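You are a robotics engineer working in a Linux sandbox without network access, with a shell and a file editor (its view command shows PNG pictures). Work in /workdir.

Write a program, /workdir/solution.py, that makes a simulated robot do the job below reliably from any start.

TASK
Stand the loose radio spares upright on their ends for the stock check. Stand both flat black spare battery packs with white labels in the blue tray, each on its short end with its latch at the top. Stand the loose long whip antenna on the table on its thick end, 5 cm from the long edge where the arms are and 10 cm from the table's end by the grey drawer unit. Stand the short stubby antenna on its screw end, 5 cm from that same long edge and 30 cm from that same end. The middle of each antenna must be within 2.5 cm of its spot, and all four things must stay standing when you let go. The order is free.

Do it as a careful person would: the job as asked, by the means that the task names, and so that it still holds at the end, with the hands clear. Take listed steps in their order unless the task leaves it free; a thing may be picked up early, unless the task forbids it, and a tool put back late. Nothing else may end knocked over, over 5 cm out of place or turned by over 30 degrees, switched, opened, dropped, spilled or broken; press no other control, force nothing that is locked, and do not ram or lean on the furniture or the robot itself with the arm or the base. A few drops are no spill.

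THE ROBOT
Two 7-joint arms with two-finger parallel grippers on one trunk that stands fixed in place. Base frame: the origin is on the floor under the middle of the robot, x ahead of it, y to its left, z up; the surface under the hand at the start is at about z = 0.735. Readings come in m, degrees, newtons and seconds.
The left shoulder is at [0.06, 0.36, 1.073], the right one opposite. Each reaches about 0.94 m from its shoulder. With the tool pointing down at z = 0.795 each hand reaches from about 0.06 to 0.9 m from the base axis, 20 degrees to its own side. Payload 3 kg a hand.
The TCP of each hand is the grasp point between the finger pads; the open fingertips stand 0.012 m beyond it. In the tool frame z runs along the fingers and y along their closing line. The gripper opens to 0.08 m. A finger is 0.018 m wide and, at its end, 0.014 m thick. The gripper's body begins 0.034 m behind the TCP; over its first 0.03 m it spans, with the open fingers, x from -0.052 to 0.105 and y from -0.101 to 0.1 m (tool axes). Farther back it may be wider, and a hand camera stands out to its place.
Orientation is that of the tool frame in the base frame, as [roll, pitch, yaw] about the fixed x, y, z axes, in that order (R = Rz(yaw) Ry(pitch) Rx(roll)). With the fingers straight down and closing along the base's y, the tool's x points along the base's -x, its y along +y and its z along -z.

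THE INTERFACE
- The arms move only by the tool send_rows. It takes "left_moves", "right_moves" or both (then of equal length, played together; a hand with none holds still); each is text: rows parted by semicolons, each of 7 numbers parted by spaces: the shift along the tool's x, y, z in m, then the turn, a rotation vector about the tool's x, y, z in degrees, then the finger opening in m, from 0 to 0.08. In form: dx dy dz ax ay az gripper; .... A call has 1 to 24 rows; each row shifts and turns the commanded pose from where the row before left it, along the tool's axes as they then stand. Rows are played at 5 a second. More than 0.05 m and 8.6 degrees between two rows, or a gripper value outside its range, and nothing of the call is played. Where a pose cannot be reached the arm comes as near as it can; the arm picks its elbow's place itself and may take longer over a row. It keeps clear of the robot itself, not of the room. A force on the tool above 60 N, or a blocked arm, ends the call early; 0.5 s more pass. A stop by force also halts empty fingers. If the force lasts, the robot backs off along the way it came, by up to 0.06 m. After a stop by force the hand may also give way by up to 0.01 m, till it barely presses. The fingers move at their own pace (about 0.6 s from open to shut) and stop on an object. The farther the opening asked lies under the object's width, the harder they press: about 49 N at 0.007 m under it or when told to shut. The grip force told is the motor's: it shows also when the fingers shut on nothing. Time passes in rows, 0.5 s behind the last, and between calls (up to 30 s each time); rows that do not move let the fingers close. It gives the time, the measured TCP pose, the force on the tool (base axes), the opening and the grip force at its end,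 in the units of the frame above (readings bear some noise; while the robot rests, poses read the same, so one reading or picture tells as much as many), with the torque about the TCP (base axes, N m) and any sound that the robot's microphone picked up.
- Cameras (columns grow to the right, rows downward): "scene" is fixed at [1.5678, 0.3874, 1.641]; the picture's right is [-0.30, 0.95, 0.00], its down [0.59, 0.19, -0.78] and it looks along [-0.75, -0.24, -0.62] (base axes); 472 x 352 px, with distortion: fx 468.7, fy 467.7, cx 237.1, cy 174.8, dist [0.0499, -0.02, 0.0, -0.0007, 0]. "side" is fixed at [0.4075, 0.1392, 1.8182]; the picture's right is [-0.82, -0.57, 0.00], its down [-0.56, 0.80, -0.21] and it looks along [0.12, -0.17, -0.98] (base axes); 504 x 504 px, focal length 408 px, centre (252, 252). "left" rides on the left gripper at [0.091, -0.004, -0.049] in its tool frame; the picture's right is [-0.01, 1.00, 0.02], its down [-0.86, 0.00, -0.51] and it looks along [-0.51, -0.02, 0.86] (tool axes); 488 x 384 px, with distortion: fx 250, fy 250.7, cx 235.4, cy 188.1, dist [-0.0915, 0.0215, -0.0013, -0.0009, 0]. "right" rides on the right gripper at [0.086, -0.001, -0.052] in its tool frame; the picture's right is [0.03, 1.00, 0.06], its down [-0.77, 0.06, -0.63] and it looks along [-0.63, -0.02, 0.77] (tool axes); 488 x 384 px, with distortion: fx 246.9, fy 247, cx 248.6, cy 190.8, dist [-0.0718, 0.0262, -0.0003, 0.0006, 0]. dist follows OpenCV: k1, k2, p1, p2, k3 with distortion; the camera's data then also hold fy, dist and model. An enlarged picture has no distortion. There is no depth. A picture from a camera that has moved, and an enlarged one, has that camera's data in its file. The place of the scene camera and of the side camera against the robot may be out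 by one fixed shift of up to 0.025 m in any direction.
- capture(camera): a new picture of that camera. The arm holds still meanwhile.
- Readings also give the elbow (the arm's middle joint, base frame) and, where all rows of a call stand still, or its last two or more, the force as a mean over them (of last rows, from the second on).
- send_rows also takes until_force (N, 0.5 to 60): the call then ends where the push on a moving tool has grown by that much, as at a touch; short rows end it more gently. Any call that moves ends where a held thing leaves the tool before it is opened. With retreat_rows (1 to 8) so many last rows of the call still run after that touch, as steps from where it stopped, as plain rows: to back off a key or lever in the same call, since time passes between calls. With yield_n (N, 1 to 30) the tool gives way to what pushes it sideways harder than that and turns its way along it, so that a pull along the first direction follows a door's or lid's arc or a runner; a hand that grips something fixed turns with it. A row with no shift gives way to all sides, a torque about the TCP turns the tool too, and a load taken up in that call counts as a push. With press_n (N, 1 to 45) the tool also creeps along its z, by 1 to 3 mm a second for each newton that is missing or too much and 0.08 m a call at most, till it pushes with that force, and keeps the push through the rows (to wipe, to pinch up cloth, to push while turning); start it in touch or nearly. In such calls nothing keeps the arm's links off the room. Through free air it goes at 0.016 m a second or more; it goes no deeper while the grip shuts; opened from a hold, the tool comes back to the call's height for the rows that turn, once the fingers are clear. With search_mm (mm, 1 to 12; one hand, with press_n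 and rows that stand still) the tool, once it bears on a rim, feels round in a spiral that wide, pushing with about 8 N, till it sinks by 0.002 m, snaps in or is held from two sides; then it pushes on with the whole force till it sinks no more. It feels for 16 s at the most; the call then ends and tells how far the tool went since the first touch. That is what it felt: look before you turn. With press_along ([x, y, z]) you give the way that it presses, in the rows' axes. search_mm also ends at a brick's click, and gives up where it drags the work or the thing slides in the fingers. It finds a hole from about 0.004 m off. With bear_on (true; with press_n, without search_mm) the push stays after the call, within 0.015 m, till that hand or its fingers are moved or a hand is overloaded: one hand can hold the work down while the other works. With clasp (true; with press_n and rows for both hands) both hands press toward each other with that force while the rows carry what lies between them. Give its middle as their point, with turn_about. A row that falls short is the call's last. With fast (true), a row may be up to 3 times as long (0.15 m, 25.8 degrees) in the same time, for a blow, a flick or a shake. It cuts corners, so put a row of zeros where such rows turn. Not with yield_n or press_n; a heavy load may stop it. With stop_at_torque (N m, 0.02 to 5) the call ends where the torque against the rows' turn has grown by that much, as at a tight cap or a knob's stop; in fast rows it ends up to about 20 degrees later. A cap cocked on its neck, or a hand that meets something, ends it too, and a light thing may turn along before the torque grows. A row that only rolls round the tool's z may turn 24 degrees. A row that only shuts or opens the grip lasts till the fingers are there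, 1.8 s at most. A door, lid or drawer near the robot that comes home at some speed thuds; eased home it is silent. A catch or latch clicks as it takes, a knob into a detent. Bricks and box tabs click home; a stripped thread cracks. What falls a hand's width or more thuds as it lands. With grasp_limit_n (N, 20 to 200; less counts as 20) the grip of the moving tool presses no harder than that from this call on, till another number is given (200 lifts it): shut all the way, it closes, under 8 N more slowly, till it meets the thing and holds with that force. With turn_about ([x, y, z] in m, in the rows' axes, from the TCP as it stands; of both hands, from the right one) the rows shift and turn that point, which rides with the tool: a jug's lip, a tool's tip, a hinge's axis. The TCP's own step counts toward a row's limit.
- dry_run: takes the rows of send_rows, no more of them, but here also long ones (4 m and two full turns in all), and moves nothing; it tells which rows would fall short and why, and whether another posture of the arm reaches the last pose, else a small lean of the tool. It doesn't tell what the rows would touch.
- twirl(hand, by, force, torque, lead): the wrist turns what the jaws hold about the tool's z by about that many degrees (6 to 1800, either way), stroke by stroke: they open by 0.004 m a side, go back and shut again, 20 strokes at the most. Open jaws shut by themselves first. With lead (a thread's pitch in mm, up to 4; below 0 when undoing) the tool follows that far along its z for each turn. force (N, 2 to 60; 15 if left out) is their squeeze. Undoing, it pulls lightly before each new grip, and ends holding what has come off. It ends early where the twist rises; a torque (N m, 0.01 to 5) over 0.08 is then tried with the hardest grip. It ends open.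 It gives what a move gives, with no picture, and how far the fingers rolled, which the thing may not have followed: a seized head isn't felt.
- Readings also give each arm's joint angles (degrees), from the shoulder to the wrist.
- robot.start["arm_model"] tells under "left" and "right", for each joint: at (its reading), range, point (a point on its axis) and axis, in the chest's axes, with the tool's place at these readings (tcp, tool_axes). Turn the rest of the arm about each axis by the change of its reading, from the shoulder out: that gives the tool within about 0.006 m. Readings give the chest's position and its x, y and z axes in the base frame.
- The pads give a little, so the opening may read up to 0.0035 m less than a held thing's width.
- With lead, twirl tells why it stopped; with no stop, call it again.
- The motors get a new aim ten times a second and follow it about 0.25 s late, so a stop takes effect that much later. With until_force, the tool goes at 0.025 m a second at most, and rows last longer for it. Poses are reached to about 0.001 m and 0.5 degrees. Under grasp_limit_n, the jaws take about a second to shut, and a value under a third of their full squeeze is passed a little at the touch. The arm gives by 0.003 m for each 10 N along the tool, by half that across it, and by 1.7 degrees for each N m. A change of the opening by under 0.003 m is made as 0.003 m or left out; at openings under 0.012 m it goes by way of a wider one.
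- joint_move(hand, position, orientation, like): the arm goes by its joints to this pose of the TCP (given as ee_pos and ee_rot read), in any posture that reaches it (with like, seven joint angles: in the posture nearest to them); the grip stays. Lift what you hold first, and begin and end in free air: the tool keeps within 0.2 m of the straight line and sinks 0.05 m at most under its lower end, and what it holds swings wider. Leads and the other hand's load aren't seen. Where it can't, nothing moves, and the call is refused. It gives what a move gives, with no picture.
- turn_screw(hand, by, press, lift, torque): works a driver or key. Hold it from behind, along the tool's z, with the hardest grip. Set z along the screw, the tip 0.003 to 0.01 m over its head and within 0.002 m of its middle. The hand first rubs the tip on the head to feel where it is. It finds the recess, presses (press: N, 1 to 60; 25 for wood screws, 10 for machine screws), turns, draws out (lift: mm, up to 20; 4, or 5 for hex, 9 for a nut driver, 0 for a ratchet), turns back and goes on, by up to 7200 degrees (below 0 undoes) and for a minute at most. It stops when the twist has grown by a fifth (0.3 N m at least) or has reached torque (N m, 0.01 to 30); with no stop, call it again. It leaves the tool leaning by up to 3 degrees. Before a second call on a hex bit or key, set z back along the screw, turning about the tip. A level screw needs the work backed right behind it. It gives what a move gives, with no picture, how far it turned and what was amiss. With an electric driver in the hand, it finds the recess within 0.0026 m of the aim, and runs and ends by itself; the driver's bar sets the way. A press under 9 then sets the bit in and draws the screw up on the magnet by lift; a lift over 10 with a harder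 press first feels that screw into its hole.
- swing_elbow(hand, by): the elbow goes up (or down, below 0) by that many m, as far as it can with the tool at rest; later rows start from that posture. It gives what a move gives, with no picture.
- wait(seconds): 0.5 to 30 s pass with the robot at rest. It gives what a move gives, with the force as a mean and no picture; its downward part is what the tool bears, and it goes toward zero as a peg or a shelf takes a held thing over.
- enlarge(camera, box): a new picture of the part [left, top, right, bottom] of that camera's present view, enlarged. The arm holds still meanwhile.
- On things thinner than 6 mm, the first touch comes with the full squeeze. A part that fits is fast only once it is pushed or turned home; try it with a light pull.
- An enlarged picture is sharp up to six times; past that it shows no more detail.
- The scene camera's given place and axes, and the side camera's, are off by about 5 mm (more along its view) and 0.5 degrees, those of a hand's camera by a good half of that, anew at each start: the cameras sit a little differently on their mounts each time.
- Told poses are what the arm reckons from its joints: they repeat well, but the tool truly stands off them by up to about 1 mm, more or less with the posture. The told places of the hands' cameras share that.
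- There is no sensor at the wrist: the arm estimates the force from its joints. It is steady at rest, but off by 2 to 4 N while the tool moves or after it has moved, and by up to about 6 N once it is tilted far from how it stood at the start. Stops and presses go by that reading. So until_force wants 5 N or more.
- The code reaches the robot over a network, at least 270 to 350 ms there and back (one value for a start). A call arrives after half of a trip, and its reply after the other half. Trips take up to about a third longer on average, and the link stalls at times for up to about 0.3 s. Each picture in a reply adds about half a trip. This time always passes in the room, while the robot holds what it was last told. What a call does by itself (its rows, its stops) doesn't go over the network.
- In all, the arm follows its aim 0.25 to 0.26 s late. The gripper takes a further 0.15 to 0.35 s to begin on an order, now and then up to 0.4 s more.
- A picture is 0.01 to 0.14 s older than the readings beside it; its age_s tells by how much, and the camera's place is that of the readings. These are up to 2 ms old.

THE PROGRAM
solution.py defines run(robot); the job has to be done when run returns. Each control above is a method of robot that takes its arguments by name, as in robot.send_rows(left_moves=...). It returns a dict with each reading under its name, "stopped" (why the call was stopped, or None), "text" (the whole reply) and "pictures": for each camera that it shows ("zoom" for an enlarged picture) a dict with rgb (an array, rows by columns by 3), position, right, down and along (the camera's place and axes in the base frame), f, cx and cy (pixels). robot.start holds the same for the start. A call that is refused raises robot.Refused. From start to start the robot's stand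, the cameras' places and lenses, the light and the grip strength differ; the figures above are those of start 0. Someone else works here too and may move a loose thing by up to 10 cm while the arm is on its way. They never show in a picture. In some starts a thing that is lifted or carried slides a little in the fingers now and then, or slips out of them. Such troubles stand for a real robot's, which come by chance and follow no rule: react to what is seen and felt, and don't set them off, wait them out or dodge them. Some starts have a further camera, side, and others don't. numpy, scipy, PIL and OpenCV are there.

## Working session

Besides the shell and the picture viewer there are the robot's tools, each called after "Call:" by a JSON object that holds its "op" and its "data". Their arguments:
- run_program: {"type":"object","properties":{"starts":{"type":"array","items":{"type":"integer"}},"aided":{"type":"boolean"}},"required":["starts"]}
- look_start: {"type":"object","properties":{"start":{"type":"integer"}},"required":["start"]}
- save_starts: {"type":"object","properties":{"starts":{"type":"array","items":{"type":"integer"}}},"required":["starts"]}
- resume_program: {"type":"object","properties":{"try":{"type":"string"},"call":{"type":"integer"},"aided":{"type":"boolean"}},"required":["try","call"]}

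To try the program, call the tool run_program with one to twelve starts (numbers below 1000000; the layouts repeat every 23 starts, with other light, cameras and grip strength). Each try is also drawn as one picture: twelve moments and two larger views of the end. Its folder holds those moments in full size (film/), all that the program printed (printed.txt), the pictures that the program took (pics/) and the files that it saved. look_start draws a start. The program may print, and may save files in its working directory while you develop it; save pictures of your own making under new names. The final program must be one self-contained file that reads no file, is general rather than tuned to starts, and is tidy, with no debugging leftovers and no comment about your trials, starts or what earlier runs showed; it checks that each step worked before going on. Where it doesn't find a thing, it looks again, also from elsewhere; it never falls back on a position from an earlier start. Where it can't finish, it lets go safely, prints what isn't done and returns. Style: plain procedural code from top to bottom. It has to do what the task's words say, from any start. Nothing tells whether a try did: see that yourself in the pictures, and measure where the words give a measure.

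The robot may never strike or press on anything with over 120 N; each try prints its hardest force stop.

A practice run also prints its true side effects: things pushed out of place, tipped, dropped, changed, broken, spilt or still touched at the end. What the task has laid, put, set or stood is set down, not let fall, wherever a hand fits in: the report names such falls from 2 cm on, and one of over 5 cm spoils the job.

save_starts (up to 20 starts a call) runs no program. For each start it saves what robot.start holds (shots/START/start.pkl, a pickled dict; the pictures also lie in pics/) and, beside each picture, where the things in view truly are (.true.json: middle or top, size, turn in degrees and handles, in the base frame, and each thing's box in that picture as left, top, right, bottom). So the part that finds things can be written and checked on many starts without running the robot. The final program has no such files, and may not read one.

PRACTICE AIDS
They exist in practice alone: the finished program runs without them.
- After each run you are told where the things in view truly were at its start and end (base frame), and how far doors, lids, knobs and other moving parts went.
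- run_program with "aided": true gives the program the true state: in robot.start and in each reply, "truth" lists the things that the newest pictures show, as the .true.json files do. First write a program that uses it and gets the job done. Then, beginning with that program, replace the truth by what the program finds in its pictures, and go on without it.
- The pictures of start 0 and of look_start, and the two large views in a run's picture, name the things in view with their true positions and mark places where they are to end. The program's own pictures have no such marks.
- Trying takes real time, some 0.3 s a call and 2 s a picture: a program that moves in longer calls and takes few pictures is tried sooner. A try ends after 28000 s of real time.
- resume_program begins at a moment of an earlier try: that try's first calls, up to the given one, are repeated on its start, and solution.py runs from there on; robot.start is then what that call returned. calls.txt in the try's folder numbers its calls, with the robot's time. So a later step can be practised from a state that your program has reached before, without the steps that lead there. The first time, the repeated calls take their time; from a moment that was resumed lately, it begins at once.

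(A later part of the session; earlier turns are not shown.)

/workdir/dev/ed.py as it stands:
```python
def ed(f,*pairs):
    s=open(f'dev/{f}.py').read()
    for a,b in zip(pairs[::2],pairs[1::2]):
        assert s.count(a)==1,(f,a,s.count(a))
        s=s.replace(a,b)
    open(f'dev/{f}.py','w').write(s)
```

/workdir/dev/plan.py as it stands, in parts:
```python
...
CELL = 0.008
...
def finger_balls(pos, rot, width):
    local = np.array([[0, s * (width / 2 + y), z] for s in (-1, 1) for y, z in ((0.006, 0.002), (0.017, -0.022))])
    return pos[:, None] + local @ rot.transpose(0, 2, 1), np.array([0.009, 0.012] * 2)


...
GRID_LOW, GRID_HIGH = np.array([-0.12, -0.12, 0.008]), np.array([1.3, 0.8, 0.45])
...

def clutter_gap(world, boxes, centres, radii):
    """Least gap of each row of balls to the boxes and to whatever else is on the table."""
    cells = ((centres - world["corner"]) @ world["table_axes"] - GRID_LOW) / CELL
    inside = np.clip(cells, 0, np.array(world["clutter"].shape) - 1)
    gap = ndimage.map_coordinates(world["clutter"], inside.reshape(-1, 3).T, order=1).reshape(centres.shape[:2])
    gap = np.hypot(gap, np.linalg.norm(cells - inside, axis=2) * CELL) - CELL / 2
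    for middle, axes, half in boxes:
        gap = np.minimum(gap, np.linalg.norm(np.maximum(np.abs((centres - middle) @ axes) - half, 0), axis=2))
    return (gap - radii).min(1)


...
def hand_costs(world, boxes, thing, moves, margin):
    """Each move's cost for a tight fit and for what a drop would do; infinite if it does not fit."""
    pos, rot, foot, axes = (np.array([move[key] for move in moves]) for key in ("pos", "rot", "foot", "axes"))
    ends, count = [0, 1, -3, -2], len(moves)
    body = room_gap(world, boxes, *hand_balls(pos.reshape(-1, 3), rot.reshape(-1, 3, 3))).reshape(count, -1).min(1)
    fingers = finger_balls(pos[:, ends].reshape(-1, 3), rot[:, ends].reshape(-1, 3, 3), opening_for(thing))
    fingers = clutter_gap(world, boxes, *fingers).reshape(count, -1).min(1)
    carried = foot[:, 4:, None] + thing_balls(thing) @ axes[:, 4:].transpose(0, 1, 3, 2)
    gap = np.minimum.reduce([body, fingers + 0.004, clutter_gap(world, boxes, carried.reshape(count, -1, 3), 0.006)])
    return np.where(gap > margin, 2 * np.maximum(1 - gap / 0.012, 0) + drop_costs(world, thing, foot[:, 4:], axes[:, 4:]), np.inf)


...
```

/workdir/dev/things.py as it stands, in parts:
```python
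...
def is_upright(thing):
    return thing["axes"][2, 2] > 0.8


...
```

```bash
cd /workdir && cat dev/things.py dev/survey.py
```

```text
# ---------------------------------------------------------------- the loose things

SIZES = {"battery": (0.0725, 0.0585, 0.0148), "stubby": (0.0935, 0.0162, 0.0162), "whip": (0.218, 0.0162, 0.0162)}
TAPERS = {"stubby": ([0, 0.045, 0.055, 0.07, 0.085, 0.2, 0.35, 0.45, 0.96, 0.97, 1],
                     [0.99, 0.99, 1.025, 1.025, 0.945, 0.915, 0.83, 0.8, 0.717, 0.796, 0.796]),
          "whip": ([0, 0.015, 0.025, 0.035, 0.1, 0.2, 0.3, 0.45, 0.6, 0.75, 0.95, 0.96, 0.985, 1],
                   [0.99, 0.99, 1.02, 0.97, 0.95, 0.9, 0.79, 0.56, 0.485, 0.445, 0.405, 0.547, 0.54, 0.35])}
ROUNDING, LABEL, LATCH = (0.002, 0.003, 0.005), (0.686, 0.171, 0.858), (0.342, 1.03, 1.153)


def antenna_edges(thing, eye):
    """Rows of point, tangent, outward direction, rounding and the least facing at which the edge shows."""
    length, side, edges = thing["length"], unit(np.cross(UP, eye)), []
    for part in np.linspace(0.01, 0.985, 46):
        radius = np.interp(part, *TAPERS[thing["kind"]]) * thing["width"] / 2
        edges += [(0, 0, part * length, *UP, *(sign * side), radius, 0) for sign in (-1, 1)]
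    for part, sign in ((0, -1), (1, 1)):
        radius = np.interp(part, *TAPERS[thing["kind"]]) * thing["width"] / 2 - 0.001
        for heading in heading_of(eye) + np.array([-45, -30, -15, 0, 15, 30, 45, 135, 150, 165, 180, 195, 210, 225]):
            point = radius * level(heading) + (part * length - 0.001 * sign) * UP
            edges.append((*point, *level(heading + 90), *unit(level(heading) + sign * UP), 0.001, 0.7))
    return np.array(edges)


def battery_edges(thing, eye):
    half = np.array([thing["width"], thing["thickness"], thing["length"]]) / 2
    axes, face, edges = np.eye(3), thing["face"], []
    for k, parts in enumerate((np.linspace(-0.8, 0.8, 12), [0], np.linspace(-0.8, 0.8, 10))):
        for outward in (a * axes[k - 1] + b * axes[k - 2] for a in (-1, 1) for b in (-1, 1)):
            core = outward * (half - ROUNDING[k]) + half[2] * UP
            edges += [(*(core + part * half * axes[k]), *axes[k], *unit(outward), ROUNDING[k], 0.707)
                      for part in parts if not (k == 0 and outward[2] > 0 and abs(part) < 0.45)]
    panels = [(LATCH, -0.8 * face, 1, [axes[0], -axes[0], UP], 4)]
    if face * eye[1] > 0.2 * np.linalg.norm(eye):
        panels.append((LABEL, face, -1, [axes[0], -axes[0], UP, -UP], 10))
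    for (wide, low, high), depth, light, sides, count in panels:
        for outward in sides:
            tangent = np.cross(outward, axes[1])
            points = (outward + np.outer(np.linspace(-0.8, 0.8, count), tangent)) * [wide, 0, high - low] + [0, depth, high + low]
            points = points[unhidden(eye, [(half * UP, axes, half)], points * half)] * half
            edges += [(*point, *tangent, *(light * outward), 0, 0) for point in points]
    return np.array(edges)


def outline(thing, eye):
    """Points on the edges of a thing that show from the eye, and the way from dark to light at each."""
    eye = (eye - thing["foot"]) @ thing["axes"]
    edges = (battery_edges if thing["kind"] == "battery" else antenna_edges)(thing, eye)
    normals = unit(np.cross(edges[:, 3:6], edges[:, :3] - eye))
    facing = np.sum(normals * edges[:, 6:9], 1)
    normals *= np.sign(facing)[:, None]
    shows = np.abs(facing) > edges[:, 10]
    return (edges[:, :3] + edges[:, 9:10] * normals)[shows] @ thing["axes"].T + thing["foot"], normals[shows] @ thing["axes"].T


def edge_offsets(picture, points, normals, reach):
    """How far along its normal each point is from an edge, whether that edge is a clear one, and whether it is in view."""
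    steps = np.linspace(-reach, reach, 25)
    pixels = project(picture, points[:, None] + steps[:, None] * normals[:, None])
    value, rows = ndimage.gaussian_filter1d(sample(picture["value"], pixels), 0.7, axis=1), np.arange(len(points))
    slope, darkest = np.gradient(value, axis=1), ndimage.minimum_filter1d(value, 9, axis=1)
    best = 1 + np.argmax((slope / (darkest + 40) * np.exp(-(steps / reach) ** 2))[:, 1:-1], 1)
    before, peak, after = (slope[rows, best + k] for k in (-1, 0, 1))
    offset = steps[best] + np.clip((after - before) / np.maximum(2 * (2 * peak - before - after), 1e-6), -1, 1) * reach / 12
    dark, light = value[rows, np.maximum(best - 4, 0)], value[rows, np.minimum(best + 4, 24)]
    in_view = (sample(picture["seen"], pixels)[:, 8:17].min(1) > 0.99) & in_sight(picture, points)
    return offset, in_view & (light > 1.35 * dark + 8), in_view


def bare_share(picture, thing):
    """The share of a thing's body in whose place a picture shows the bare table or tray."""
    points = body_points(thing)
    bare = sample(cv2.erode(picture["bare"], np.ones((5, 5))), project(picture, points)[None])
    return np.mean(bare * in_sight(picture, points - 0.006 * UP))


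def fit(picture, thing, freedom, reach=0.006):
    """Moves and scales a thing's model onto the edges in a picture; its "match" tells how well they agree.

    freedom: how far it may shift (m) and turn (degrees) in its own axes, and grow in length and width."""
    thing, eye = dict(thing), np.array(picture["position"])
    stiffness, moved = 1 / (np.array(freedom) * [1, 1, 1, 0.0175, 0.0175, 0.0175, 1, 1] + 1e-6), np.zeros(8)
    pixel = np.linalg.norm(middle_of(thing) - eye) / picture["f"]
    for span in np.maximum(reach * 0.75 ** np.arange(11), max(0.0015, 3 * pixel)):
        points, normals = outline(thing, eye)
        offset, clear, in_view = edge_offsets(picture, points, normals, span)
        middle, axes = middle_of(thing), thing["axes"]
        arm, way = (points - middle) @ axes, normals @ axes
        effect = np.column_stack([way, np.cross(arm, way), arm[:, 2] * way[:, 2], np.sum(arm[:, :2] * way[:, :2], 1)])
        change = np.zeros(8)
        for scale in (1, 0.5, 0.25, 0.15):
            weight = clear / np.hypot(1, (offset - effect @ change) / (scale * span)) / (0.25 * span)
            change = np.linalg.lstsq(np.vstack([effect * weight[:, None], np.diag(stiffness)]),
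                                     np.concatenate([offset * weight, -moved * stiffness]), rcond=None)[0]
        moved += change
        thing.update(axes=axes @ Rotation.from_rotvec(change[3:6]).as_matrix(), length=thing["length"] * (1 + change[6]),
                     width=thing["width"] * (1 + change[7]), thickness=thing["thickness"] * (1 + change[7]))
        thing["foot"] = middle + axes @ change[:3] - thing["axes"][:, 2] * thing["length"] / 2
    agreement = clear * np.exp(-(offset / (0.0007 + 0.5 * pixel)) ** 2)
    fair_size = np.allclose([thing["length"], thing["width"]], SIZES[thing["kind"]][:2], rtol=0.15)
    match = agreement.sum() / (8 + max(in_view.sum(), 0.5 * len(points)))
    return {**thing, "match": fair_size * match * (1 - bare_share(picture, thing))}


LYING = (0.02, 0, 0.02, 0, 15, 0, 0.02, 0.02)
LEANING = (0.02, 0.02, 0.02, 20, 15, 20, 0, 0)
STANDING = (0.02, 0.02, 0.001, 0, 0, 15, 0.02, 0.02)
HELD = (0.002, 0.006, 0.02, 15, 3, 2, 0, 0)
SLID = (0.002, 0.001, 0.02, 0, 3, 0, 0, 0)
SIDEWAYS = (0.01, 0.02, 0.02, 15, 0, 0, 0.01, 0.02)


def shifted(thing, by, degrees=0.0, about=0.5):
    """The thing shifted along its own axes and turned about its own x, at that part of its length."""
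    axes, pivot = thing["axes"] @ turn([1, 0, 0], degrees), about * thing["length"]
    return {**thing, "axes": axes, "foot": thing["foot"] + thing["axes"] @ (by + pivot * UP) - pivot * axes[:, 2]}


def floor_at(world, point):
    return world["corner"][2] + 0.003 * (tray_margin(world, point) > 0)


def tray_margin(world, point):
    """How far inside the tray's rim a point is."""
    tray = world["tray"]
    return (tray["half"] - np.abs((point - tray["middle"]) @ tray["axes"])[:2]).min()


def is_upright(thing):
    return thing["axes"][2, 2] > 0.8


def nominal_size(kind):
    return dict(zip(("length", "width", "thickness"), SIZES[kind]))


def resting(world, thing, point, heading, upright):
    """The thing lying or standing with its middle over the point; a lying antenna's thin end sags."""
    thing = {**thing, **nominal_size(thing["kind"])}
    axes = lying_axes(heading) @ turn([1, 0, 0], -90 if upright else 1.05 * (thing["kind"] != "battery"))
    foot = point - axes[:, 2] * thing["length"] / 2
    foot[2] = floor_at(world, point) + thing["thickness"] / 2 * (not upright)
    return {**thing, "foot": foot, "axes": axes}


def lying_heading(thing):
    return heading_of(thing["axes"][:, 0]) - 90


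def body_points(thing):
    return thing["foot"] + thing_balls(thing) @ thing["axes"].T


def other_things(world, thing):
    return [other for other in world["things"] if other is not thing and other["found"]]


def in_line_with(picture, things, points):
    """Which of the points lie on a camera's line of sight to one of the things."""
    rays, hit = unit(points - picture["position"]), np.zeros(len(points), bool)
    for thing in things:
        apart = np.linalg.norm(np.cross(rays[:, None], body_points(thing) - picture["position"]), axis=2)
        hit |= apart.min(1) < (0.018 if is_upright(thing) else 0.01)
    return hit


def surroundings(thing, margin=0.03):
    return np.concatenate([body_points(thing) + margin * way for way in (*np.eye(3), *-np.eye(3))])


def likely_poses(picture, models, shifts):
    """The models, each at that one of the shifts where its outline parts dark from light best; the best first."""
    brightness = np.log(picture["value"] + 15)
    unexplained = picture["seen"] - picture["bare"]
    found = []
    for model in models:
        points, normals = outline(model, np.array(picture["position"]))
        places = shifts[sample(unexplained, project(picture, shifts + middle_of(model))[None])[0] > 0.5]
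        for every in (11, 1) if len(places) else ():
            light, dark = (project(picture, places[:, None] + (points + step * normals)[::every]) for step in (0.003, -0.003))
            contrast = np.clip(sample(brightness, light) - sample(brightness, dark), -0.3, 0.7)
            score = (0.25 + (contrast - 0.25) * sample(picture["seen"], dark)).mean(1)
            places = places[np.argsort(-score)[:40]]
        if len(places):
            found.append((score.max(), {**model, "foot": model["foot"] + places[0]}))
    return [model for _, model in sorted(found, key=lambda pair: -pair[0])]


def best_of(fits):
    return max(fits, key=lambda thing: thing["match"], default={"match": 0})


def settle(world, picture, thing):
    """Fits a thing that rests about where it is said to; if it lies, either way round, and a battery also aslant."""
    middle, heading = middle_of(thing), lying_heading(thing)
    if is_upright(thing):
        best = fit(picture, resting(world, thing, middle, heading, True), STANDING)
        return {**best, "match": best["match"] * (abs(best["foot"][2] - floor_at(world, middle)) < 0.008)}
    best = best_of(fit(picture, resting(world, thing, middle, heading + by, False), LYING) for by in (0, 180))
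    if thing["kind"] == "battery" and best["match"] < 0.8:
        aslant = best_of(fit(picture, fit(picture, model, LEANING), LEANING, 0.003)
                         for model in (thing, resting(world, thing, middle, heading + 180, False)))
        if aslant["axes"][2, 1] < 0.994 and aslant["match"] > best["match"] + 0.08:
            return aslant
    return best


def pick_out(world, picture, thing, point, reach):
    """The best fitting pose of a thing on the table within reach of a point, where no other thing is."""
    places = level_grid(point, reach, 0.004).reshape(-1, 3)
    along, inward, _ = ((places - world["corner"]) @ world["table_axes"]).T
    places = places[(along > 0) & (inward > 0) & (inward < WORK_DEPTH)]
    others = other_things(world, thing)
    places = places[~in_line_with(picture, others, places)]
    flat = thing["kind"] == "battery"
    models = [resting(world, {**thing, "face": face}, point, heading, False)
              for heading in np.arange(0, 360, 0.6 / thing["length"]) for face in ((1, -1) if flat else (1,))]
    models += [resting(world, thing, point, heading, True) for heading in range(0, 360, 12 if flat else 360)]
    fits = [settle(world, picture, model) for model in likely_poses(picture, models, places - point)[:6]] if len(places) else []
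    return best_of(pose for pose in fits if not in_line_with(picture, others, middle_of(pose)[None])[0])


def look_for(world, hand, thing, point=None):
    """Looks for a thing with a hand's camera as it stands: around a point, or else first where it is expected."""
    best = {"match": 0}
    if point is None:
        point, best = middle_of(thing), settle(world, take_picture(world, hand, surroundings(thing)), thing)
    if best["match"] < 0.7 and camera_now(world, hand)["along"][2] < -0.5:
        rough = pick_out(world, take_picture(world, hand), thing, point, 0.2)
        if rough["match"] > 0.4:
            best = best_of([best, settle(world, take_picture(world, hand, surroundings(rough)), rough)])
    thing.update({**best, "found": True} if best["match"] > 0.55 else {"found": False})
    return thing["found"]


def find(world, thing):
    """Looks for a thing from several sides: where it was last, then all along the table."""
    views = [(table_point(world, along, 0.2), 0.36, slant) for slant in (0, 35) for along in (0.15, 0.4, 0.65, 0.9)]
    if "foot" in thing:
        facing = lying_heading(thing) + np.array([-50, -25, 0, 25, 50, 130, 155, 180, 205, 230])
        views = [(None, 0.3, 35, facing), (None, 0.3, 0), *views, (None, 0.36, 50)]
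    for point, *how in views:
        hand = look_at(world, middle_of(thing) if point is None else point, *how)
        if hand and look_for(world, hand, thing, point):
            return True
    return False


def still_there(world, hand, thing):
    return bare_share(take_picture(world, hand), thing) < 0.1


# ---------------------------------------------------------------- surveying the table

WORK_DEPTH, LOW_THINGS = 0.48, 0.14


def grid_cells():
    return np.stack(np.meshgrid(*[np.arange(a, b, CELL, dtype=np.float32) for a, b in zip(GRID_LOW, GRID_HIGH)], indexing="ij"), -1)


def map_clutter(world, pictures):
    """Maps the free room over the front of the table: low down, only what a camera has looked through."""
    cells, tray = grid_cells(), world["tray"]
    along, inward, above = np.moveaxis(cells, 3, 0)
    front = (inward < WORK_DEPTH) & (along < (tray["middle"] - world["corner"]) @ world["table_axes"][:, 0] + 0.22)
    free = (along < 0.012) | (inward < 0.012) | (above > 0.43) | front & (above > LOW_THINGS)
    points = world["corner"] + cells[front & ~free] @ world["table_axes"].T
    clear = np.zeros(len(points), bool)
    for picture in pictures:
        pixels = project(picture, points)
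        inside = in_picture(picture, pixels)
        column, row = np.round(pixels[inside]).astype(int).T
        clear[inside] |= cv2.erode(picture["table"], np.ones((3, 3)))[row, column] > 0.5
    for middle, axes, half in [(tray["middle"], tray["axes"], [*tray["half"], RIM])] + obstacles(world) if pictures else []:
        clear |= np.all(np.abs((points - middle) @ axes) < np.add(half, 0.005), 1)
    free[front & ~free] = clear
    taken = ndimage.binary_opening(~np.logical_or.accumulate(free, 2), np.ones((3, 3, 1)))
    world["clutter"] = ndimage.distance_transform_edt(~taken) * CELL


def place_table(world, height):
    """Finds the table and the tray roughly with a fixed camera, moving the hands aside if need be."""
    for _ in range(3):
        for camera in sorted(set(world["robot"].start["pictures"]) - set(HANDS)):
            picture = take_picture(world, camera)
            world["tray"] = find_tray(picture, height)
            corner = world["tray"] and find_corner(picture, height, world["tray"])
            if corner:
                world["corner"], world["table_axes"] = corner
                map_clutter(world, [])
                return True
        for hand, side in zip(HANDS, (1, -1)):
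            shift_tool(world, hand, np.array([0, 0.1 * side, 0.1]), 0.08, until_force=15)
    return False


def measure_table(world):
    """Touches a bare spot for the table's height, and finds its corner with a hand's camera."""
    hand = look_at(world, table_point(world, 0.16, 0.13), 0.36, 0)
    if not hand:
        return False
    picture = take_picture(world, hand)
    map_clutter(world, [picture])
    grid = level_grid(table_point(world, 0.2, 0.1), 0.15, 0.004)
    room = ndimage.distance_transform_edt(np.pad(from_above(picture, "table", grid) > 0.5, 1))[1:-1, 1:-1] * 0.004
    rot = np.array([[pointing_down(heading_of(world["table_axes"][:, 1]) + by)] * 3 for by in (0, 180, 30, -30, 150, -150)])
    pos = np.tile(grid.reshape(-1, 3)[room.argmax()] + np.outer([0.1, 0.06, 0.02], UP), (len(rot), 1, 1))
    hand = room.max() > 0.06 and reach_for(world, pos, rot, np.array([0, 0, 1, 1, 1, 1]) * 0.3)
    if not hand:
        return False
    lowest, touched = world["corner"][2] - 0.08, False
    for _ in range(8):
        if touched or shift_tool(world, hand, (lowest - tool_pose(world, hand)[0][2]) * UP, 0.03, 0.003, until_force=7):
            break
        shift_tool(world, hand, 0.003 * UP, 0.03)
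        touched = touch_down(world, hand, 0.012, 0.03)
    height = tool_pose(world, hand)[0][2] - 0.012
    shift_tool(world, hand, 0.1 * UP, 0.08)
    corner = touched and find_corner(picture, height, world["tray"])
    if not (touched and place_table(world, height) and corner and np.linalg.norm(corner[0] - world["corner"]) < 0.12):
        return False
    world["corner"], world["table_axes"] = corner
    map_clutter(world, [picture])
    return True


def check_tray(world):
    """Looks at the tray with a hand's camera till it is seen whole; returns the pictures."""
    pictures = []
    for slant in (0, 20, 35):
        hand = look_at(world, world["tray"]["middle"] + 0.03 * world["table_axes"][:, 1], 0.4, slant)
        if hand:
            pictures.append(take_picture(world, hand))
            tray = find_tray(pictures[-1], world["corner"][2])
            if tray and np.all(tray["half"] > 0.92 * world["tray"]["half"]):
                world["tray"] = tray
                break
    return pictures


def survey(world):
    """Looks along the table for the tray, the things and the room between them."""
    outward = heading_of(-world["table_axes"][:, 1]) + np.arange(-40, 41, 20)
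    views = []
    for along, inward, *how in ((0.15, 0.17, 0), (0.42, 0.2, 0), (0.45, 0.24, 25, outward)):
        hand = look_at(world, table_point(world, along, inward), 0.36, *how)
        if hand:
            views.append((table_point(world, along, inward), take_picture(world, hand)))
    views += [(world["tray"]["middle"], picture) for picture in check_tray(world)]
    for thing in reversed(world["things"]):
        for point, picture in views:
            if not thing["found"]:
                best = pick_out(world, picture, thing, point, 0.24)
                thing.update({**best, "found": True} if best["match"] > 0.68 else {})
    map_clutter(world, [picture for _, picture in views])
```

```bash
cd /workdir && cat dev/job.py; cat dev/build.sh
```

```text
# ---------------------------------------------------------------- handling a thing

PLUMB = {"battery": 2.0, "stubby": 2.5, "whip": 1.3}


def holds(world, hand, thing):
    if world["now"][hand + "_grasp_force"] < 10:
        set_fingers(world, hand, 0, 2)
    low, high = (0.85, 1.15) if thing["kind"] == "battery" else (0.2, 1.2)
    return low < world["now"][hand + "_width"] / thing["width"] < high


def into_tool(world, hand, thing):
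    pos, rot = tool_pose(world, hand)
    return {**thing, "foot": (thing["foot"] - pos) @ rot, "axes": rot.T @ thing["axes"]}


def out_of_tool(world, hand, held):
    pos, rot = tool_pose(world, hand)
    return {**held, "foot": pos + rot @ held["foot"], "axes": rot @ held["axes"]}


def give_up(world, move):
    world["failed"][move["hand"]].append((move["posture"], move["rot"][-1]))


def approach(world, thing, move):
    """Brings the hand near the thing and fits the move to where it is seen from there; None if it no longer does."""
    hand, planned = move["hand"], move["thing"]
    thing.update(planned)
    park(world, other_hand(hand))
    if not (go_to_posture(world, hand, move["posture"]) and glide(world, hand, [(move["pos"][0], move["rot"][0])], 0.08)):
        return give_up(world, move)
    if not look_for(world, hand, thing):
        return None
    turned = wrap(lying_heading(thing) - lying_heading(planned))
    if np.linalg.norm(middle_of(thing) - middle_of(planned)) > 0.02 or abs(turned) > 15:
        return None
    move = {**move, **make_move(world, thing, move["style"], move["target"], move["swing"] - turned, move["upright"], move["lift"], 0)}
    boxes = obstacles(world, thing)
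    cost = follow(world, boxes, hand, joints(world, hand), move["pos"][None], move["rot"][None], joints(world, other_hand(hand)), 0)
    rows = rows_through(*tool_pose(world, hand), zip(move["pos"], move["rot"]), opening_for(thing), 1, 90)
    if (np.isinf(cost + hand_costs(world, boxes, thing, [move], 0))[0]
            or hand + " hand would fall short" in world["robot"].dry_run(**{hand + "_moves": ";".join(rows)})):
        return give_up(world, move)
    return move


def grasp(world, thing, move):
    """Closes the fingers on the thing, watching on the way that it stays put; tells whether they hold it."""
    hand, opening, (near, at), rot = move["hand"], opening_for(thing), move["pos"][:2], move["rot"][1]
    glide(world, hand, [(near, rot)], opening)
    going = glide(world, hand, [(at + 0.4 * (near - at), rot)], opening, 0.005, until_force=10) and still_there(world, hand, thing)
    if going:
        going = glide(world, hand, [(at + 0.004 * UP * (not is_upright(thing)), rot)], opening, 0.003, until_force=8)
        if not going:
            give_up(world, move)
    if going and not is_upright(thing) and not shift_tool(world, hand, -0.009 * UP, opening, 0.0008, until_force=6):
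        shift_tool(world, hand, 0.001 * UP, opening)
    if going and still_there(world, hand, thing):
        set_fingers(world, hand, 0, 2)
        if holds(world, hand, thing):
            return True
        set_fingers(world, hand, opening)
    glide(world, hand, [(near, rot)], opening, 0.015)
    look_for(world, hand, thing)
    return False


def seen_in_hand(world, hand, held):
    """The held thing's pose in the tool's axes as the hand's own camera sees it; None if it is not made out."""
    if held["kind"] != "battery" and held["axes"][0, 2] > 0:
        return None  # the fingers hide an antenna's foot when the camera is on the side of its top
    expected = out_of_tool(world, hand, held)
    picture = take_picture(world, hand, surroundings(expected, 0.02))
    best = fit(picture, expected, HELD if held["kind"] == "battery" else SLID)
    for freedom, tilts in ((SLID, [0]), (HELD, (-24, -12, 0, 12, 24))):
        if freedom is SLID or best["match"] < 0.85 * held["match"]:
            other = best_of(fit(picture, shifted(expected, slide * UP, tilt), freedom)
                            for slide in (-0.028, -0.021, -0.014, -0.007, 0, 0.007, 0.014) for tilt in tilts)
            best = other if other["match"] > best["match"] + 0.04 else best
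    if best["match"] < max(0.38, 0.7 * held["match"]) or in_sight(picture, body_points(best)).mean() < 0.6:
        return None
    return {**into_tool(world, hand, best), "match": held["match"]}


def seen_from_side(world, hand, held):
    """A held antenna's pose with its lean towards the hand as another camera sees it; None if none can."""
    expected = out_of_tool(world, hand, held)
    middle, across = middle_of(expected), expected["axes"][:, 0]
    headings = heading_of(expected["axes"][:, 1]) + np.array([45, 65, 85, 110, -45, -65, -85, -110])
    for camera in ("scene", other_hand(hand)):
        if camera != "scene" and not look_at(world, middle, 0.42, 45, headings, hand):
            break
        if abs(unit((middle - camera_now(world, camera)["position"]) * [1, 1, 0]) @ across) < 0.6:
            continue
        picture = take_picture(world, camera, surroundings(expected, 0.045))
        picture["seen"] = np.ones_like(picture["seen"])
        shifts = level_grid(np.zeros(3), 0.045, 0.003).reshape(-1, 3) @ [picture[key] for key in ("right", "down", "along")]
        models = [shifted(expected, 0, tilt) for tilt in np.arange(-15, 16, 2.5)]
        best = best_of(fit(picture, model, SIDEWAYS) for model in likely_poses(picture, models, shifts)[:3])
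        if best["match"] > 0.5:
            tilt = -np.degrees(np.arcsin(best["axes"][:, 2] @ expected["axes"][:, 1]))
            return shifted(held, 0, tilt, -held["foot"] @ held["axes"][:, 2] / held["length"])
    return None


def stand_plumb(world, thing, move, held):
    """Sets the held thing on its foot and rights it; returns its pose in the tool once it stands so, else None."""
    hand, boxes = move["hand"], obstacles(world, thing)
    for attempt in range(4):
        held = seen_in_hand(world, hand, held) or held
        rot = move["axes"][-1] @ held["axes"].T
        pos = move["target"] - rot @ held["foot"]
        over = pos + max(tool_pose(world, hand)[0][2] - pos[2], 0.008) * UP
        if not holds(world, hand, thing) or room_gap(world, boxes, *hand_balls(pos[None], rot[None]))[0] < 0:
            return None
        if glide(world, hand, [(over, rot)], 0, 0.005, until_force=10):
            glide(world, hand, [(pos + 0.006 * UP, rot)], 0, 0.0025, until_force=7)
        touched = holds(world, hand, thing) and touch_down(world, hand, tool_pose(world, hand)[0][2] - pos[2] + 0.012, 0)
        seen = seen_in_hand(world, hand, held)
        if touched and thing["kind"] != "battery":
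            thing.update(out_of_tool(world, hand, seen or held))
            seen = seen_from_side(world, hand, seen or held) or seen
        held = seen or held
        pose = out_of_tool(world, hand, held)
        lean = np.degrees(np.arccos(min(pose["axes"][2, 2], 1)))
        if (touched and holds(world, hand, thing) and lean < PLUMB[thing["kind"]] * (1 + attempt / 4)
                and (abs(pose["foot"][2] - move["target"][2]) < 0.008 or seen and move["style"][2] < 0)):
            return held
        shift_tool(world, hand, (0.03 if thing["kind"] == "battery" else 0.006) * UP, 0, 0.004)
    return None


def let_go(world, hand, thing, held):
    """Opens the fingers gently, draws the hand back and looks where the thing has ended."""
    thing.update(out_of_tool(world, hand, held))
    park(world, other_hand(hand))
    opening, (pos, rot) = opening_for(thing), tool_pose(world, hand)
    set_fingers(world, hand, min(world["now"][hand + "_width"] + 0.008, 0.08), 3)
    set_fingers(world, hand, opening)
    back = -0.06 * rot[:, 2] if is_upright(thing) else 0.04 * UP
    glide(world, hand, [(pos + back, rot), (pos + back + 0.05 * UP, rot)], opening, 0.012)
    set_fingers(world, hand, 0.08, 3)
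    left_at = thing["foot"]
    if look_for(world, hand, thing) and is_upright(thing) and np.linalg.norm(thing["foot"] - left_at) < 0.025:
        thing["foot"] = left_at  # from so near, the camera tells the distance less well than the hand did


def lay_back(world, thing, move):
    """Takes a held thing back along its way and lowers it where it came from."""
    hand, (pos, rot) = move["hand"], tool_pose(world, move["hand"])
    apart = np.linalg.norm(move["pos"][2:-3] - pos, axis=1) + 0.1 * np.linalg.norm(move["rot"][2:-3] - rot, axis=(1, 2))
    way = [(move["pos"][k] + 0.012 * UP, move["rot"][k]) for k in range(2 + np.argmin(apart), 1, -1)]
    shift_tool(world, hand, max(way[0][0][2] - pos[2], 0.002) * UP, 0, 0.01)
    if glide(world, hand, way, 0, until_force=15) or holds(world, hand, thing):
        shift_tool(world, hand, -0.1 * UP, 0, 0.002, until_force=7)


def make(world, thing, move):
    """Makes a move as far as it goes; afterwards the hand is empty and the thing is where it was seen, or not found."""
    move = approach(world, thing, move)
    if not move or not grasp(world, thing, move):
        return
    hand = move["hand"]
    if move["upright"]:
        gripped = fit(take_picture(world, hand, surroundings(thing, 0.02)), thing, STANDING if is_upright(thing) else LYING, 0.008)
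        thing.update(gripped if gripped["match"] > 0.4 else {})
    held = into_tool(world, hand, thing)
    arrived = glide(world, hand, zip(move["pos"][2:-3], move["rot"][2:-3]), 0) and holds(world, hand, thing)
    if arrived and move["upright"]:
        standing = stand_plumb(world, thing, move, held)
        arrived, held = standing is not None, standing or held
    elif arrived and glide(world, hand, [(move["pos"][-3] + 0.005 * UP, move["rot"][-3])], 0, 0.003, until_force=8):
        shift_tool(world, hand, -0.012 * UP, 0, 0.001, until_force=6)
    if not arrived and holds(world, hand, thing):
        give_up(world, move)
        park(world, other_hand(hand))
        lay_back(world, thing, move)
    let_go(world, hand, thing, held)


def slide_clear(world, thing):
    """Slides a lying thing that is hemmed in towards more room with a fingertip's push on top; tells whether it tried."""
    boxes, middle = obstacles(world, thing), middle_of(thing)
    shifts = np.array([far * level(heading) for heading in range(0, 360, 15) for far in (0.025, 0.045, 0.07)])
    points = body_points(thing) + np.linspace(0, 1, 6)[:, None, None, None] * shifts[:, None]
    gaps = clutter_gap(world, boxes, points.reshape(-1, 1, 3), 0).reshape(points.shape[:3])
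    crowding = (np.maximum(1 - gaps / 0.06, 0) ** 4).mean(2)
    inside = ((middle + shifts - world["corner"]) @ world["table_axes"])[:, :2].min(1) > 0.06
    gain = (crowding[0] - crowding[-1] - 0.1 * np.linalg.norm(shifts, axis=1)) * inside * (np.diff(crowding, axis=0).max(0) < 0.005)
    if is_upright(thing) or gain.max() <= 0:
        return False
    shift, top = shifts[gain.argmax()], middle + (thing["thickness"] / 2 + 0.012) * UP
    rot = np.array([[pointing_down(lying_heading(thing) + by) @ turn([0, 1, 0], lean)] * 3
                    for by in range(0, 360, 30) for lean in (0, -15, 15)])
    pos = np.tile([top + 0.08 * UP, top, top + shift], (len(rot), 1, 1))
    room = clutter_gap(world, boxes, *finger_balls(pos[:, 1], rot[:, 1], 0))
    hand = reach_for(world, pos, rot, 30 * (1 + rot[:, 0, 2, 2]) + 500 * np.maximum(0.005 - room, 0))
    if not hand:
        return False
    if look_for(world, hand, thing) and np.linalg.norm(middle_of(thing) - middle) < 0.015:
        set_fingers(world, hand, 0)
        shift_tool(world, hand, (middle_of(thing) - middle) * [1, 1, 0] - 0.055 * UP, 0, 0.005, until_force=8)
        if touch_down(world, hand, 0.032, 0):
            shift_tool(world, hand, shift, 0, 0.004, press_n=7)
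        shift_tool(world, hand, 0.08 * UP, 0, 0.015)
        set_fingers(world, hand, 0.08)
        thing["foot"] = thing["foot"] + shift
        look_for(world, hand, thing)
    return True


# ---------------------------------------------------------------- the job

def is_done(world, thing):
    if not (thing["found"] and is_upright(thing)):
        return False
    if thing["kind"] == "battery":
        return tray_margin(world, thing["foot"]) > 0.01
    return np.linalg.norm((thing["foot"] - table_point(world, *SPOTS[thing["kind"]]))[:2]) < 0.015


def stand_up(world, thing):
    """Works at a thing till it is seen standing in its place, or till that seems hopeless for now."""
    places = []
    for _ in range(12):
        if not (thing["found"] or find(world, thing)) or is_done(world, thing):
            return
        failures = sum(np.linalg.norm(middle_of(thing) - place) < 0.004 for place in places)
        places.append(middle_of(thing))
        aslant = abs(thing["axes"][2, 0]) > 0.12
        if failures > 6:
            return
        if failures % 3 == (0 if aslant else 2) and slide_clear(world, thing):
            continue
        move = plan_move(world, thing)
        if move:
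            make(world, thing, move)
        elif not slide_clear(world, thing):
            return


def do_job(world):
    if not place_table(world, 0.735) or not any(measure_table(world) for _ in range(3)):
        print("The table's corner and the tray were not found.")
        return
    for _ in range(4):
        survey(world)
        for thing in world["things"]:
            stand_up(world, thing)
        check_tray(world)
        for thing in reversed(world["things"]):
            find(world, thing)
        if all(is_done(world, thing) for thing in world["things"]):
            return


def run(robot):
    names = (("battery", "a battery pack"), ("battery", "a battery pack"), ("stubby", "the stubby antenna"), ("whip", "the whip antenna"))
    arms = {hand: read_arm(robot.start, hand) for hand in HANDS}
    world = {"robot": robot, "now": robot.start, "arms": arms, "rest": {hand: rest_posture(arms[hand]) for hand in HANDS},
             "tray": None, "random": np.random.default_rng(0), "failed": {hand: [] for hand in HANDS},
             "things": [{"kind": kind, "name": name, "found": False, "face": 1, **nominal_size(kind)} for kind, name in names]}
    do_job(world)
    for hand in HANDS if "clutter" in world else ():
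        park(world, hand)
    for thing in world["things"]:
        if not is_done(world, thing):
            print(f"Not done: {thing['name']} is not seen standing in its place.")
cd /workdir
cat dev/kin.py dev/plan.py dev/motion.py dev/pic.py dev/things.py dev/survey.py dev/job.py > solution.py
[ "$1" = final ] || cat dev/log.py >> solution.py
python3 -c "import ast;ast.parse(open('solution.py').read())" && wc -l solution.py
```

```bash
cd /workdir && cat > /tmp/e1.py <<'EOF'
exec(open('dev/ed.py').read())
ed('plan', '''def clutter_gap(world, boxes, centres, radii):
    """Least gap of each row of balls to the boxes and to whatever else is on the table."""
    cells = ((centres - world["corner"]) @ world["table_axes"] - GRID_LOW) / CELL
    inside = np.clip(cells, 0, np.array(world["clutter"].shape) - 1)
    gap = ndimage.map_coordinates(world["clutter"], inside.reshape(-1, 3).T, order=1).reshape(centres.shape[:2])
    gap = np.hypot(gap, np.linalg.norm(cells - inside, axis=2) * CELL) - CELL / 2
    for middle, axes, half in boxes:
        gap = np.minimum(gap, np.linalg.norm(np.maximum(np.abs((centres - middle) @ axes) - half, 0), axis=2))
    return (gap - radii).min(1)
''', '''def box_gap(boxes, centres, radii):
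    gaps = [np.linalg.norm(np.maximum(np.abs((centres - middle) @ axes) - half, 0), axis=2) for middle, axes, half in boxes]
    return (np.min(gaps, 0) - radii).min(1)


def clutter_gap(world, boxes, centres, radii):
    """Least gap of each row of balls to the boxes and to whatever else is on the table."""
    cells = ((centres - world["corner"]) @ world["table_axes"] - GRID_LOW) / CELL
    inside = np.clip(cells, 0, np.array(world["clutter"].shape) - 1)
    gap = ndimage.map_coordinates(world["clutter"], inside.reshape(-1, 3).T, order=1).reshape(centres.shape[:2])
    gap = np.hypot(gap, np.linalg.norm(cells - inside, axis=2) * CELL) - CELL / 2
    return np.minimum((gap - radii).min(1), box_gap(boxes, centres, radii))
''',
'''    fingers = clutter_gap(world, boxes, *fingers).reshape(count, -1).min(1)
''', '''    fingers = np.minimum(clutter_gap(world, boxes, *fingers).reshape(count, -1).min(1),
                         box_gap(boxes, *finger_balls(pos[:, 1], rot[:, 1], thing["width"])))
''')
ed('things', '''    thing.update({**best, "found": True} if best["match"] > 0.55 else {"found": False})
''', '''    sure = best["match"] > 0.65 or best["match"] > 0.55 and thing["kind"] == "whip" and is_upright(best)
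    thing.update({**best, "found": True} if sure else {"found": False})
''')
EOF
python3 /tmp/e1.py && sh dev/build.sh && cat dev/log.py | head -80; cat dev/brief.py
```

```text
1423 solution.py


import pickle, time, traceback
np.set_printoptions(suppress=True, precision=3, linewidth=200)
DEPTH = [0]
W = [None]
def note(*a):
    open('log.txt', 'a').write(f"{W[0]['now']['t'] if W[0] else 0:6.1f} " + '  ' * DEPTH[0] + ' '.join(map(str, a)) + '\n')
def uvz(p): return ((np.array(p) - W[0]['corner']) @ W[0]['table_axes']).round(3)
def show(x):
    if isinstance(x, dict) and 'style' in x:
        return f"<{x.get('hand')} {x['style']} sw{x['swing']:.0f} up{int(x['upright'])} c{x['cost']:.1f} to{uvz(x['target'])}>"
    if isinstance(x, dict) and 'kind' in x:
        if 'foot' not in x: return x['kind']
        if np.linalg.norm(x['foot']) < 0.3:
            return f"(held grip{(-x['foot'] @ x['axes']).round(4)} lean{np.degrees(np.arctan2(-x['axes'][2, 2], -x['axes'][2, 1])):.1f} yaw{np.degrees(x['axes'][1, 2]):.1f})"
        return f"({x['kind']} {uvz(middle_of(x))} h{wrap(heading_of(W[0]['table_axes'][:, 0]) - lying_heading(x)):.0f} t{np.degrees(np.arccos(min(1, x['axes'][2, 2]))):.1f} f{x['face']} m{x.get('match', 0):.2f} {'' if x['found'] else 'LOST'})"
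    if isinstance(x, (bool, np.bool_, str, type(None), int, float)): return str(x)[:6]
    return '.'
def traced(name, enter):
    f = globals()[name]
    def g(world, *a, **k):
        W[0] = world
        if enter: note(name, *map(show, a))
        DEPTH[0] += enter
        r = f(world, *a, **k)
        DEPTH[0] -= enter
        note('=' + name, *([] if enter else map(show, a)), '->', show(r))
        return r
    globals()[name] = g
for n in ('make', 'find', 'survey', 'stand_plumb', 'lay_back', 'measure_table', 'grasp', 'let_go', 'slide_clear'):
    if n in globals(): traced(n, 1)
for n in ('look_for', 'plan_move', 'approach', 'still_there', 'seen_in_hand', 'seen_from_side', 'touch_down', 'look_at', 'give_up'): traced(n, 0)
_command, _take, _go, _run, _map = command, take_picture, go_to_posture, run, map_clutter
def command(world, control, **a):
    r = _command(world, control, **a)
    h = a.get('hand') or ('left' if 'left_moves' in a else 'right')
    if r['stopped'] or np.linalg.norm(r[h + '_force']) > 9:
        note('.stop', h, uvz(r[h + '_ee_pos']) if 'corner' in world else '', r[h + '_force'], 'w', r[h + '_width'], a.get('until_force'), str(r['stopped']).replace('the force on the tool changed by as much as was asked', 'touch')[10:130])
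    return r
def go_to_posture(world, hand, goal):
    r = _go(world, hand, goal)
    if not r: note('NO ROUTE', hand, world['now'][hand + '_joint angles'], np.degrees(goal).round())
    return r
def state(world): return {k: ({a: b for a, b in v.items() if a not in ('pictures', 'truth')} if k == 'now' else v) for k, v in world.items() if k not in ('robot', 'clutter')}
N = [0]
def take_picture(world, camera, around=None):
    W[0] = world
    p = _take(world, camera, around)
    N[0] += 1
    with open('shots.pkl', 'ab') as f:
        pickle.dump((N[0], camera, {k: v for k, v in p.items() if k in ('position', 'right', 'down', 'along', 'f', 'cx', 'cy')}, state(world)), f)
    note('.pic', N[0], camera, 'x%.1f' % (p['f'] / world['robot'].start['pictures'][camera]['f']))
    return p
def map_clutter(world, pictures):
    _map(world, pictures)
    np.savez_compressed('clutter.npz', taken=world['clutter'] == 0)
    note('corner', world['corner'].round(4), round(heading_of(world['table_axes'][:, 0]), 1), 'tray', uvz(world['tray']['middle']), world['tray']['half'])
def run(robot):
    if robot.start['t'] > 1:
        robot.start['pictures'] = {c: robot.capture(camera=c)['pictures'][c] for c in ('scene', 'left', 'right')}
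    try:
        _run(robot)
    except Exception:
        note(traceback.format_exc())
        raise
    note('END', *map(show, W[0]['things']))
import sys,re,glob
for pat in sys.argv[1:]:
  for d in sorted(glob.glob('runs/'+pat)):
    out=[];pic=0
    for l in open(d+'/log.txt'):
        t,s=l[:6].strip(),l[6:].strip()
        if s.startswith('.pic'): pic=s.split()[1];cam=s.split()[2]
        elif s.startswith('make'):
            m=re.search(r'\((\w)\w+ \[\s*(\S+)\s+(\S+).*?h(\S+) t(\d+)\S* f(\S+).*<(\w)\w+ \((.*?)\) sw(\S+) up(\d) c(\S+)',s)
            out.append(f"\n  #{pic} {m[1]}{'' if m[6]=='1' else '-'}@{float(m[2]):.2f},{float(m[3]):.2f},{m[4]}{'' if m[5] in('90','91') else ' t'+m[5]} {m[7].upper()}{m[8].replace(', ','/')} {'UP' if m[10]=='1' else 'lay'} c{m[11]}")
        elif s.startswith('=plan_move') and s.endswith('None'): out.append('NOPLAN')
        elif s.startswith('=approach') and s.endswith('None'): out.append('replan')
        elif s.startswith('=give_up'): out.append('GIVEUP')
        elif s.startswith('=still_there') and s.endswith('False'): out.append(f'moved#{pic}')
        elif s.startswith('=grasp -> False'): out.append('nograsp')
        elif s.startswith('=look_for') and s.endswith('False'): out.append(f'unseen#{pic}')
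        elif s.startswith('=seen_in_hand') and s.endswith('None'): out.append('') if 'side<0' and re.search(r'/-1 UP',[o for o in out if ' c' in o][-1]) else out.append(f'blind#{pic}')
        elif s.startswith('=seen_from_side') and s.endswith('None'): out.append(f'NOSIDE#{pic}')
        elif s.startswith('=seen_'):
            a,b=[[float(x) for x in re.findall(r'-?\d+\.\d*',h)] for h in s.split('->')]
            if 'side' in s and cam!='scene': out.append('obs')
            if abs(a[2]-b[2])>0.004 or abs(a[3]-b[3])>1.2 or abs(a[4]-b[4])>1.2: out.append(f"{'side' if 'side' in s else 'own'}({1000*(b[2]-a[2]):.0f},{b[3]-a[3]:.1f},{b[4]-a[4]:.1f})")
        elif s.startswith('=touch_down') and s.endswith('False'): out.append('NOTOUCH')
        elif s.startswith('lay_back'): out.append('LAYBACK')
        elif s.startswith('slide_clear'): out.append('NUDGE')
        elif s.startswith('NO ROUTE'): out.append('NOROUTE')
        elif s.startswith('=look_at') and s.endswith('None'): out.append('NOVIEW')
        elif s.startswith('=find') and s.endswith('False'): out.append('NOTFOUND')
        elif s.startswith('survey'): out.append('survey')
        elif s.startswith('=measure_table -> F'): out.append('NOTABLE')
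        elif s.startswith('.stop'):
            f=[float(x) for x in re.findall(r'\[(-?[\d.]+), (-?[\d.]+), (-?[\d.]+)\]',s)[0]];F=sum(x*x for x in f)**.5
            if 'left the tool' in s: out.append('SLIP')
            elif 'touch' not in s and 'row' in s or 'block' in s: out.append(f'STOP[{t} {s[-60:]}]')
            elif re.search(r' (8|10|15) +\S* ?row',s): out.append(f'bump@{t}')
            if F>12: out.append(f'F{F:.0f}@{t}')
        elif s.startswith('END'): out.append(f'\n  END t{t} '+' '.join(f'{m[0]}({float(m[1]):.3f},{float(m[2]):.3f},t{m[3]}{m[4]})' for m in re.findall(r'\((\w)\w+ \[\s*(\S+)\s+(\S+).*? t(\d+).*? m\S+ (\w*)\)',s)))
        elif 'Error' in s: out.append(l.strip())
    L=' '.join(out).split('\n');print(d[5:],'\n'.join(L if len(L)<20 else L[:17]+['  ...']+L[-1:]))
```

Call:
{"op": "resume_program", "data": {"try": "013_start7", "call": 218}}

```text
start 7: the program ran to its end; ended at 1781 s after 717 calls; force stops 0; side effects: none; picture: runs/019_start7/film.png
truly, at the start (base frame, m): whip antenna middle [0.489, -0.169, 0.73], turned -39.0 degrees; long table front strip top [0.762, 0.263, 0.724], turned -129.0 degrees; stubby antenna middle [0.613, -0.057, 0.731], turned -129.0 degrees; spare battery middle [0.741, 0.103, 0.731], turned -129.0 degrees; spares tray floor top [0.771, 0.344, 0.727], turned -39.0 degrees; spare battery middle [0.687, 0.021, 0.731], turned -129.0 degrees; desk charger middle [0.656, -0.162, 0.755], turned -94.0 degrees; spares tray middle [0.771, 0.344, 0.736], turned -39.0 degrees; charger lead plug middle [0.765, -0.219, 0.73], turned -144.0 degrees; whip antenna middle [0.805, -0.443, 0.971], turned -129.0 degrees; radio twenty-one channel knob middle [0.782, -0.464, 0.871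], turned to 0.0 degrees (shut 0.0, open 200.0); radio twenty-one volume knob middle [0.768, -0.486, 0.869], turned to 0.0 degrees (shut 0.0, open 240.0); radio twenty-one talk button middle [0.77, -0.484, 0.805], slid to -0.0 (shut 0.0, open 0.001); radio middle [0.791, -0.469, 0.793], turned -129.0 degrees; charger lead plug middle [0.82, -0.105, 0.792], turned -129.0 degrees; charger lead middle [0.832, -0.28, 0.732]
truly, at the end (base frame, m): whip antenna middle [0.344, -0.117, 0.833], turned -113.0 degrees; long table front strip top [0.762, 0.263, 0.724], turned -129.0 degrees; stubby antenna middle [0.471, 0.039, 0.772], turned -117.0 degrees; spare battery middle [0.781, 0.391, 0.763], turned -120.0 degrees; spares tray floor top [0.772, 0.345, 0.727], turned -39.0 degrees; spare battery middle [0.844, 0.387, 0.734], turned -123.0 degrees
truly, parts that move: radio twenty-one channel knob turns from 0 (shut) to 200 (open) degrees: 0 at the start, 0 to 0 on the way, 0 at the end; radio twenty-one volume knob turns from 0 (shut) to 240 (open) degrees: 0 at the start, 0 to 0 on the way, 0 at the end; radio twenty-one talk button slides from 0 (shut) to 1 (open) mm: -0 at the start, -0 to -0 on the way, -0 at the end; spare battery one latch turns from 0 (shut) to 25 (open) degrees: -0 at the start, -0 to -0 on the way, -0 at the end; spare battery three latch turns from 0 (shut) to 25 (open) degrees: -0 at the start, -0 to -0 on the way, -0 at the end; load key slides from 0 (shut) to 2 (open) mm: -0 at the start, -0 to -0 on the way, -0 at the end; erase key slides from 0 (shut) to 2 (open) mm: -0 at the start, -0 to -0 on the way, -0 at the end; read key slides from 0 (shut) to 2 (open) mm: -0 at the start, -0 to -0 on the way, -0 at the end
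Not done: a battery pack is not seen standing in its place.
```

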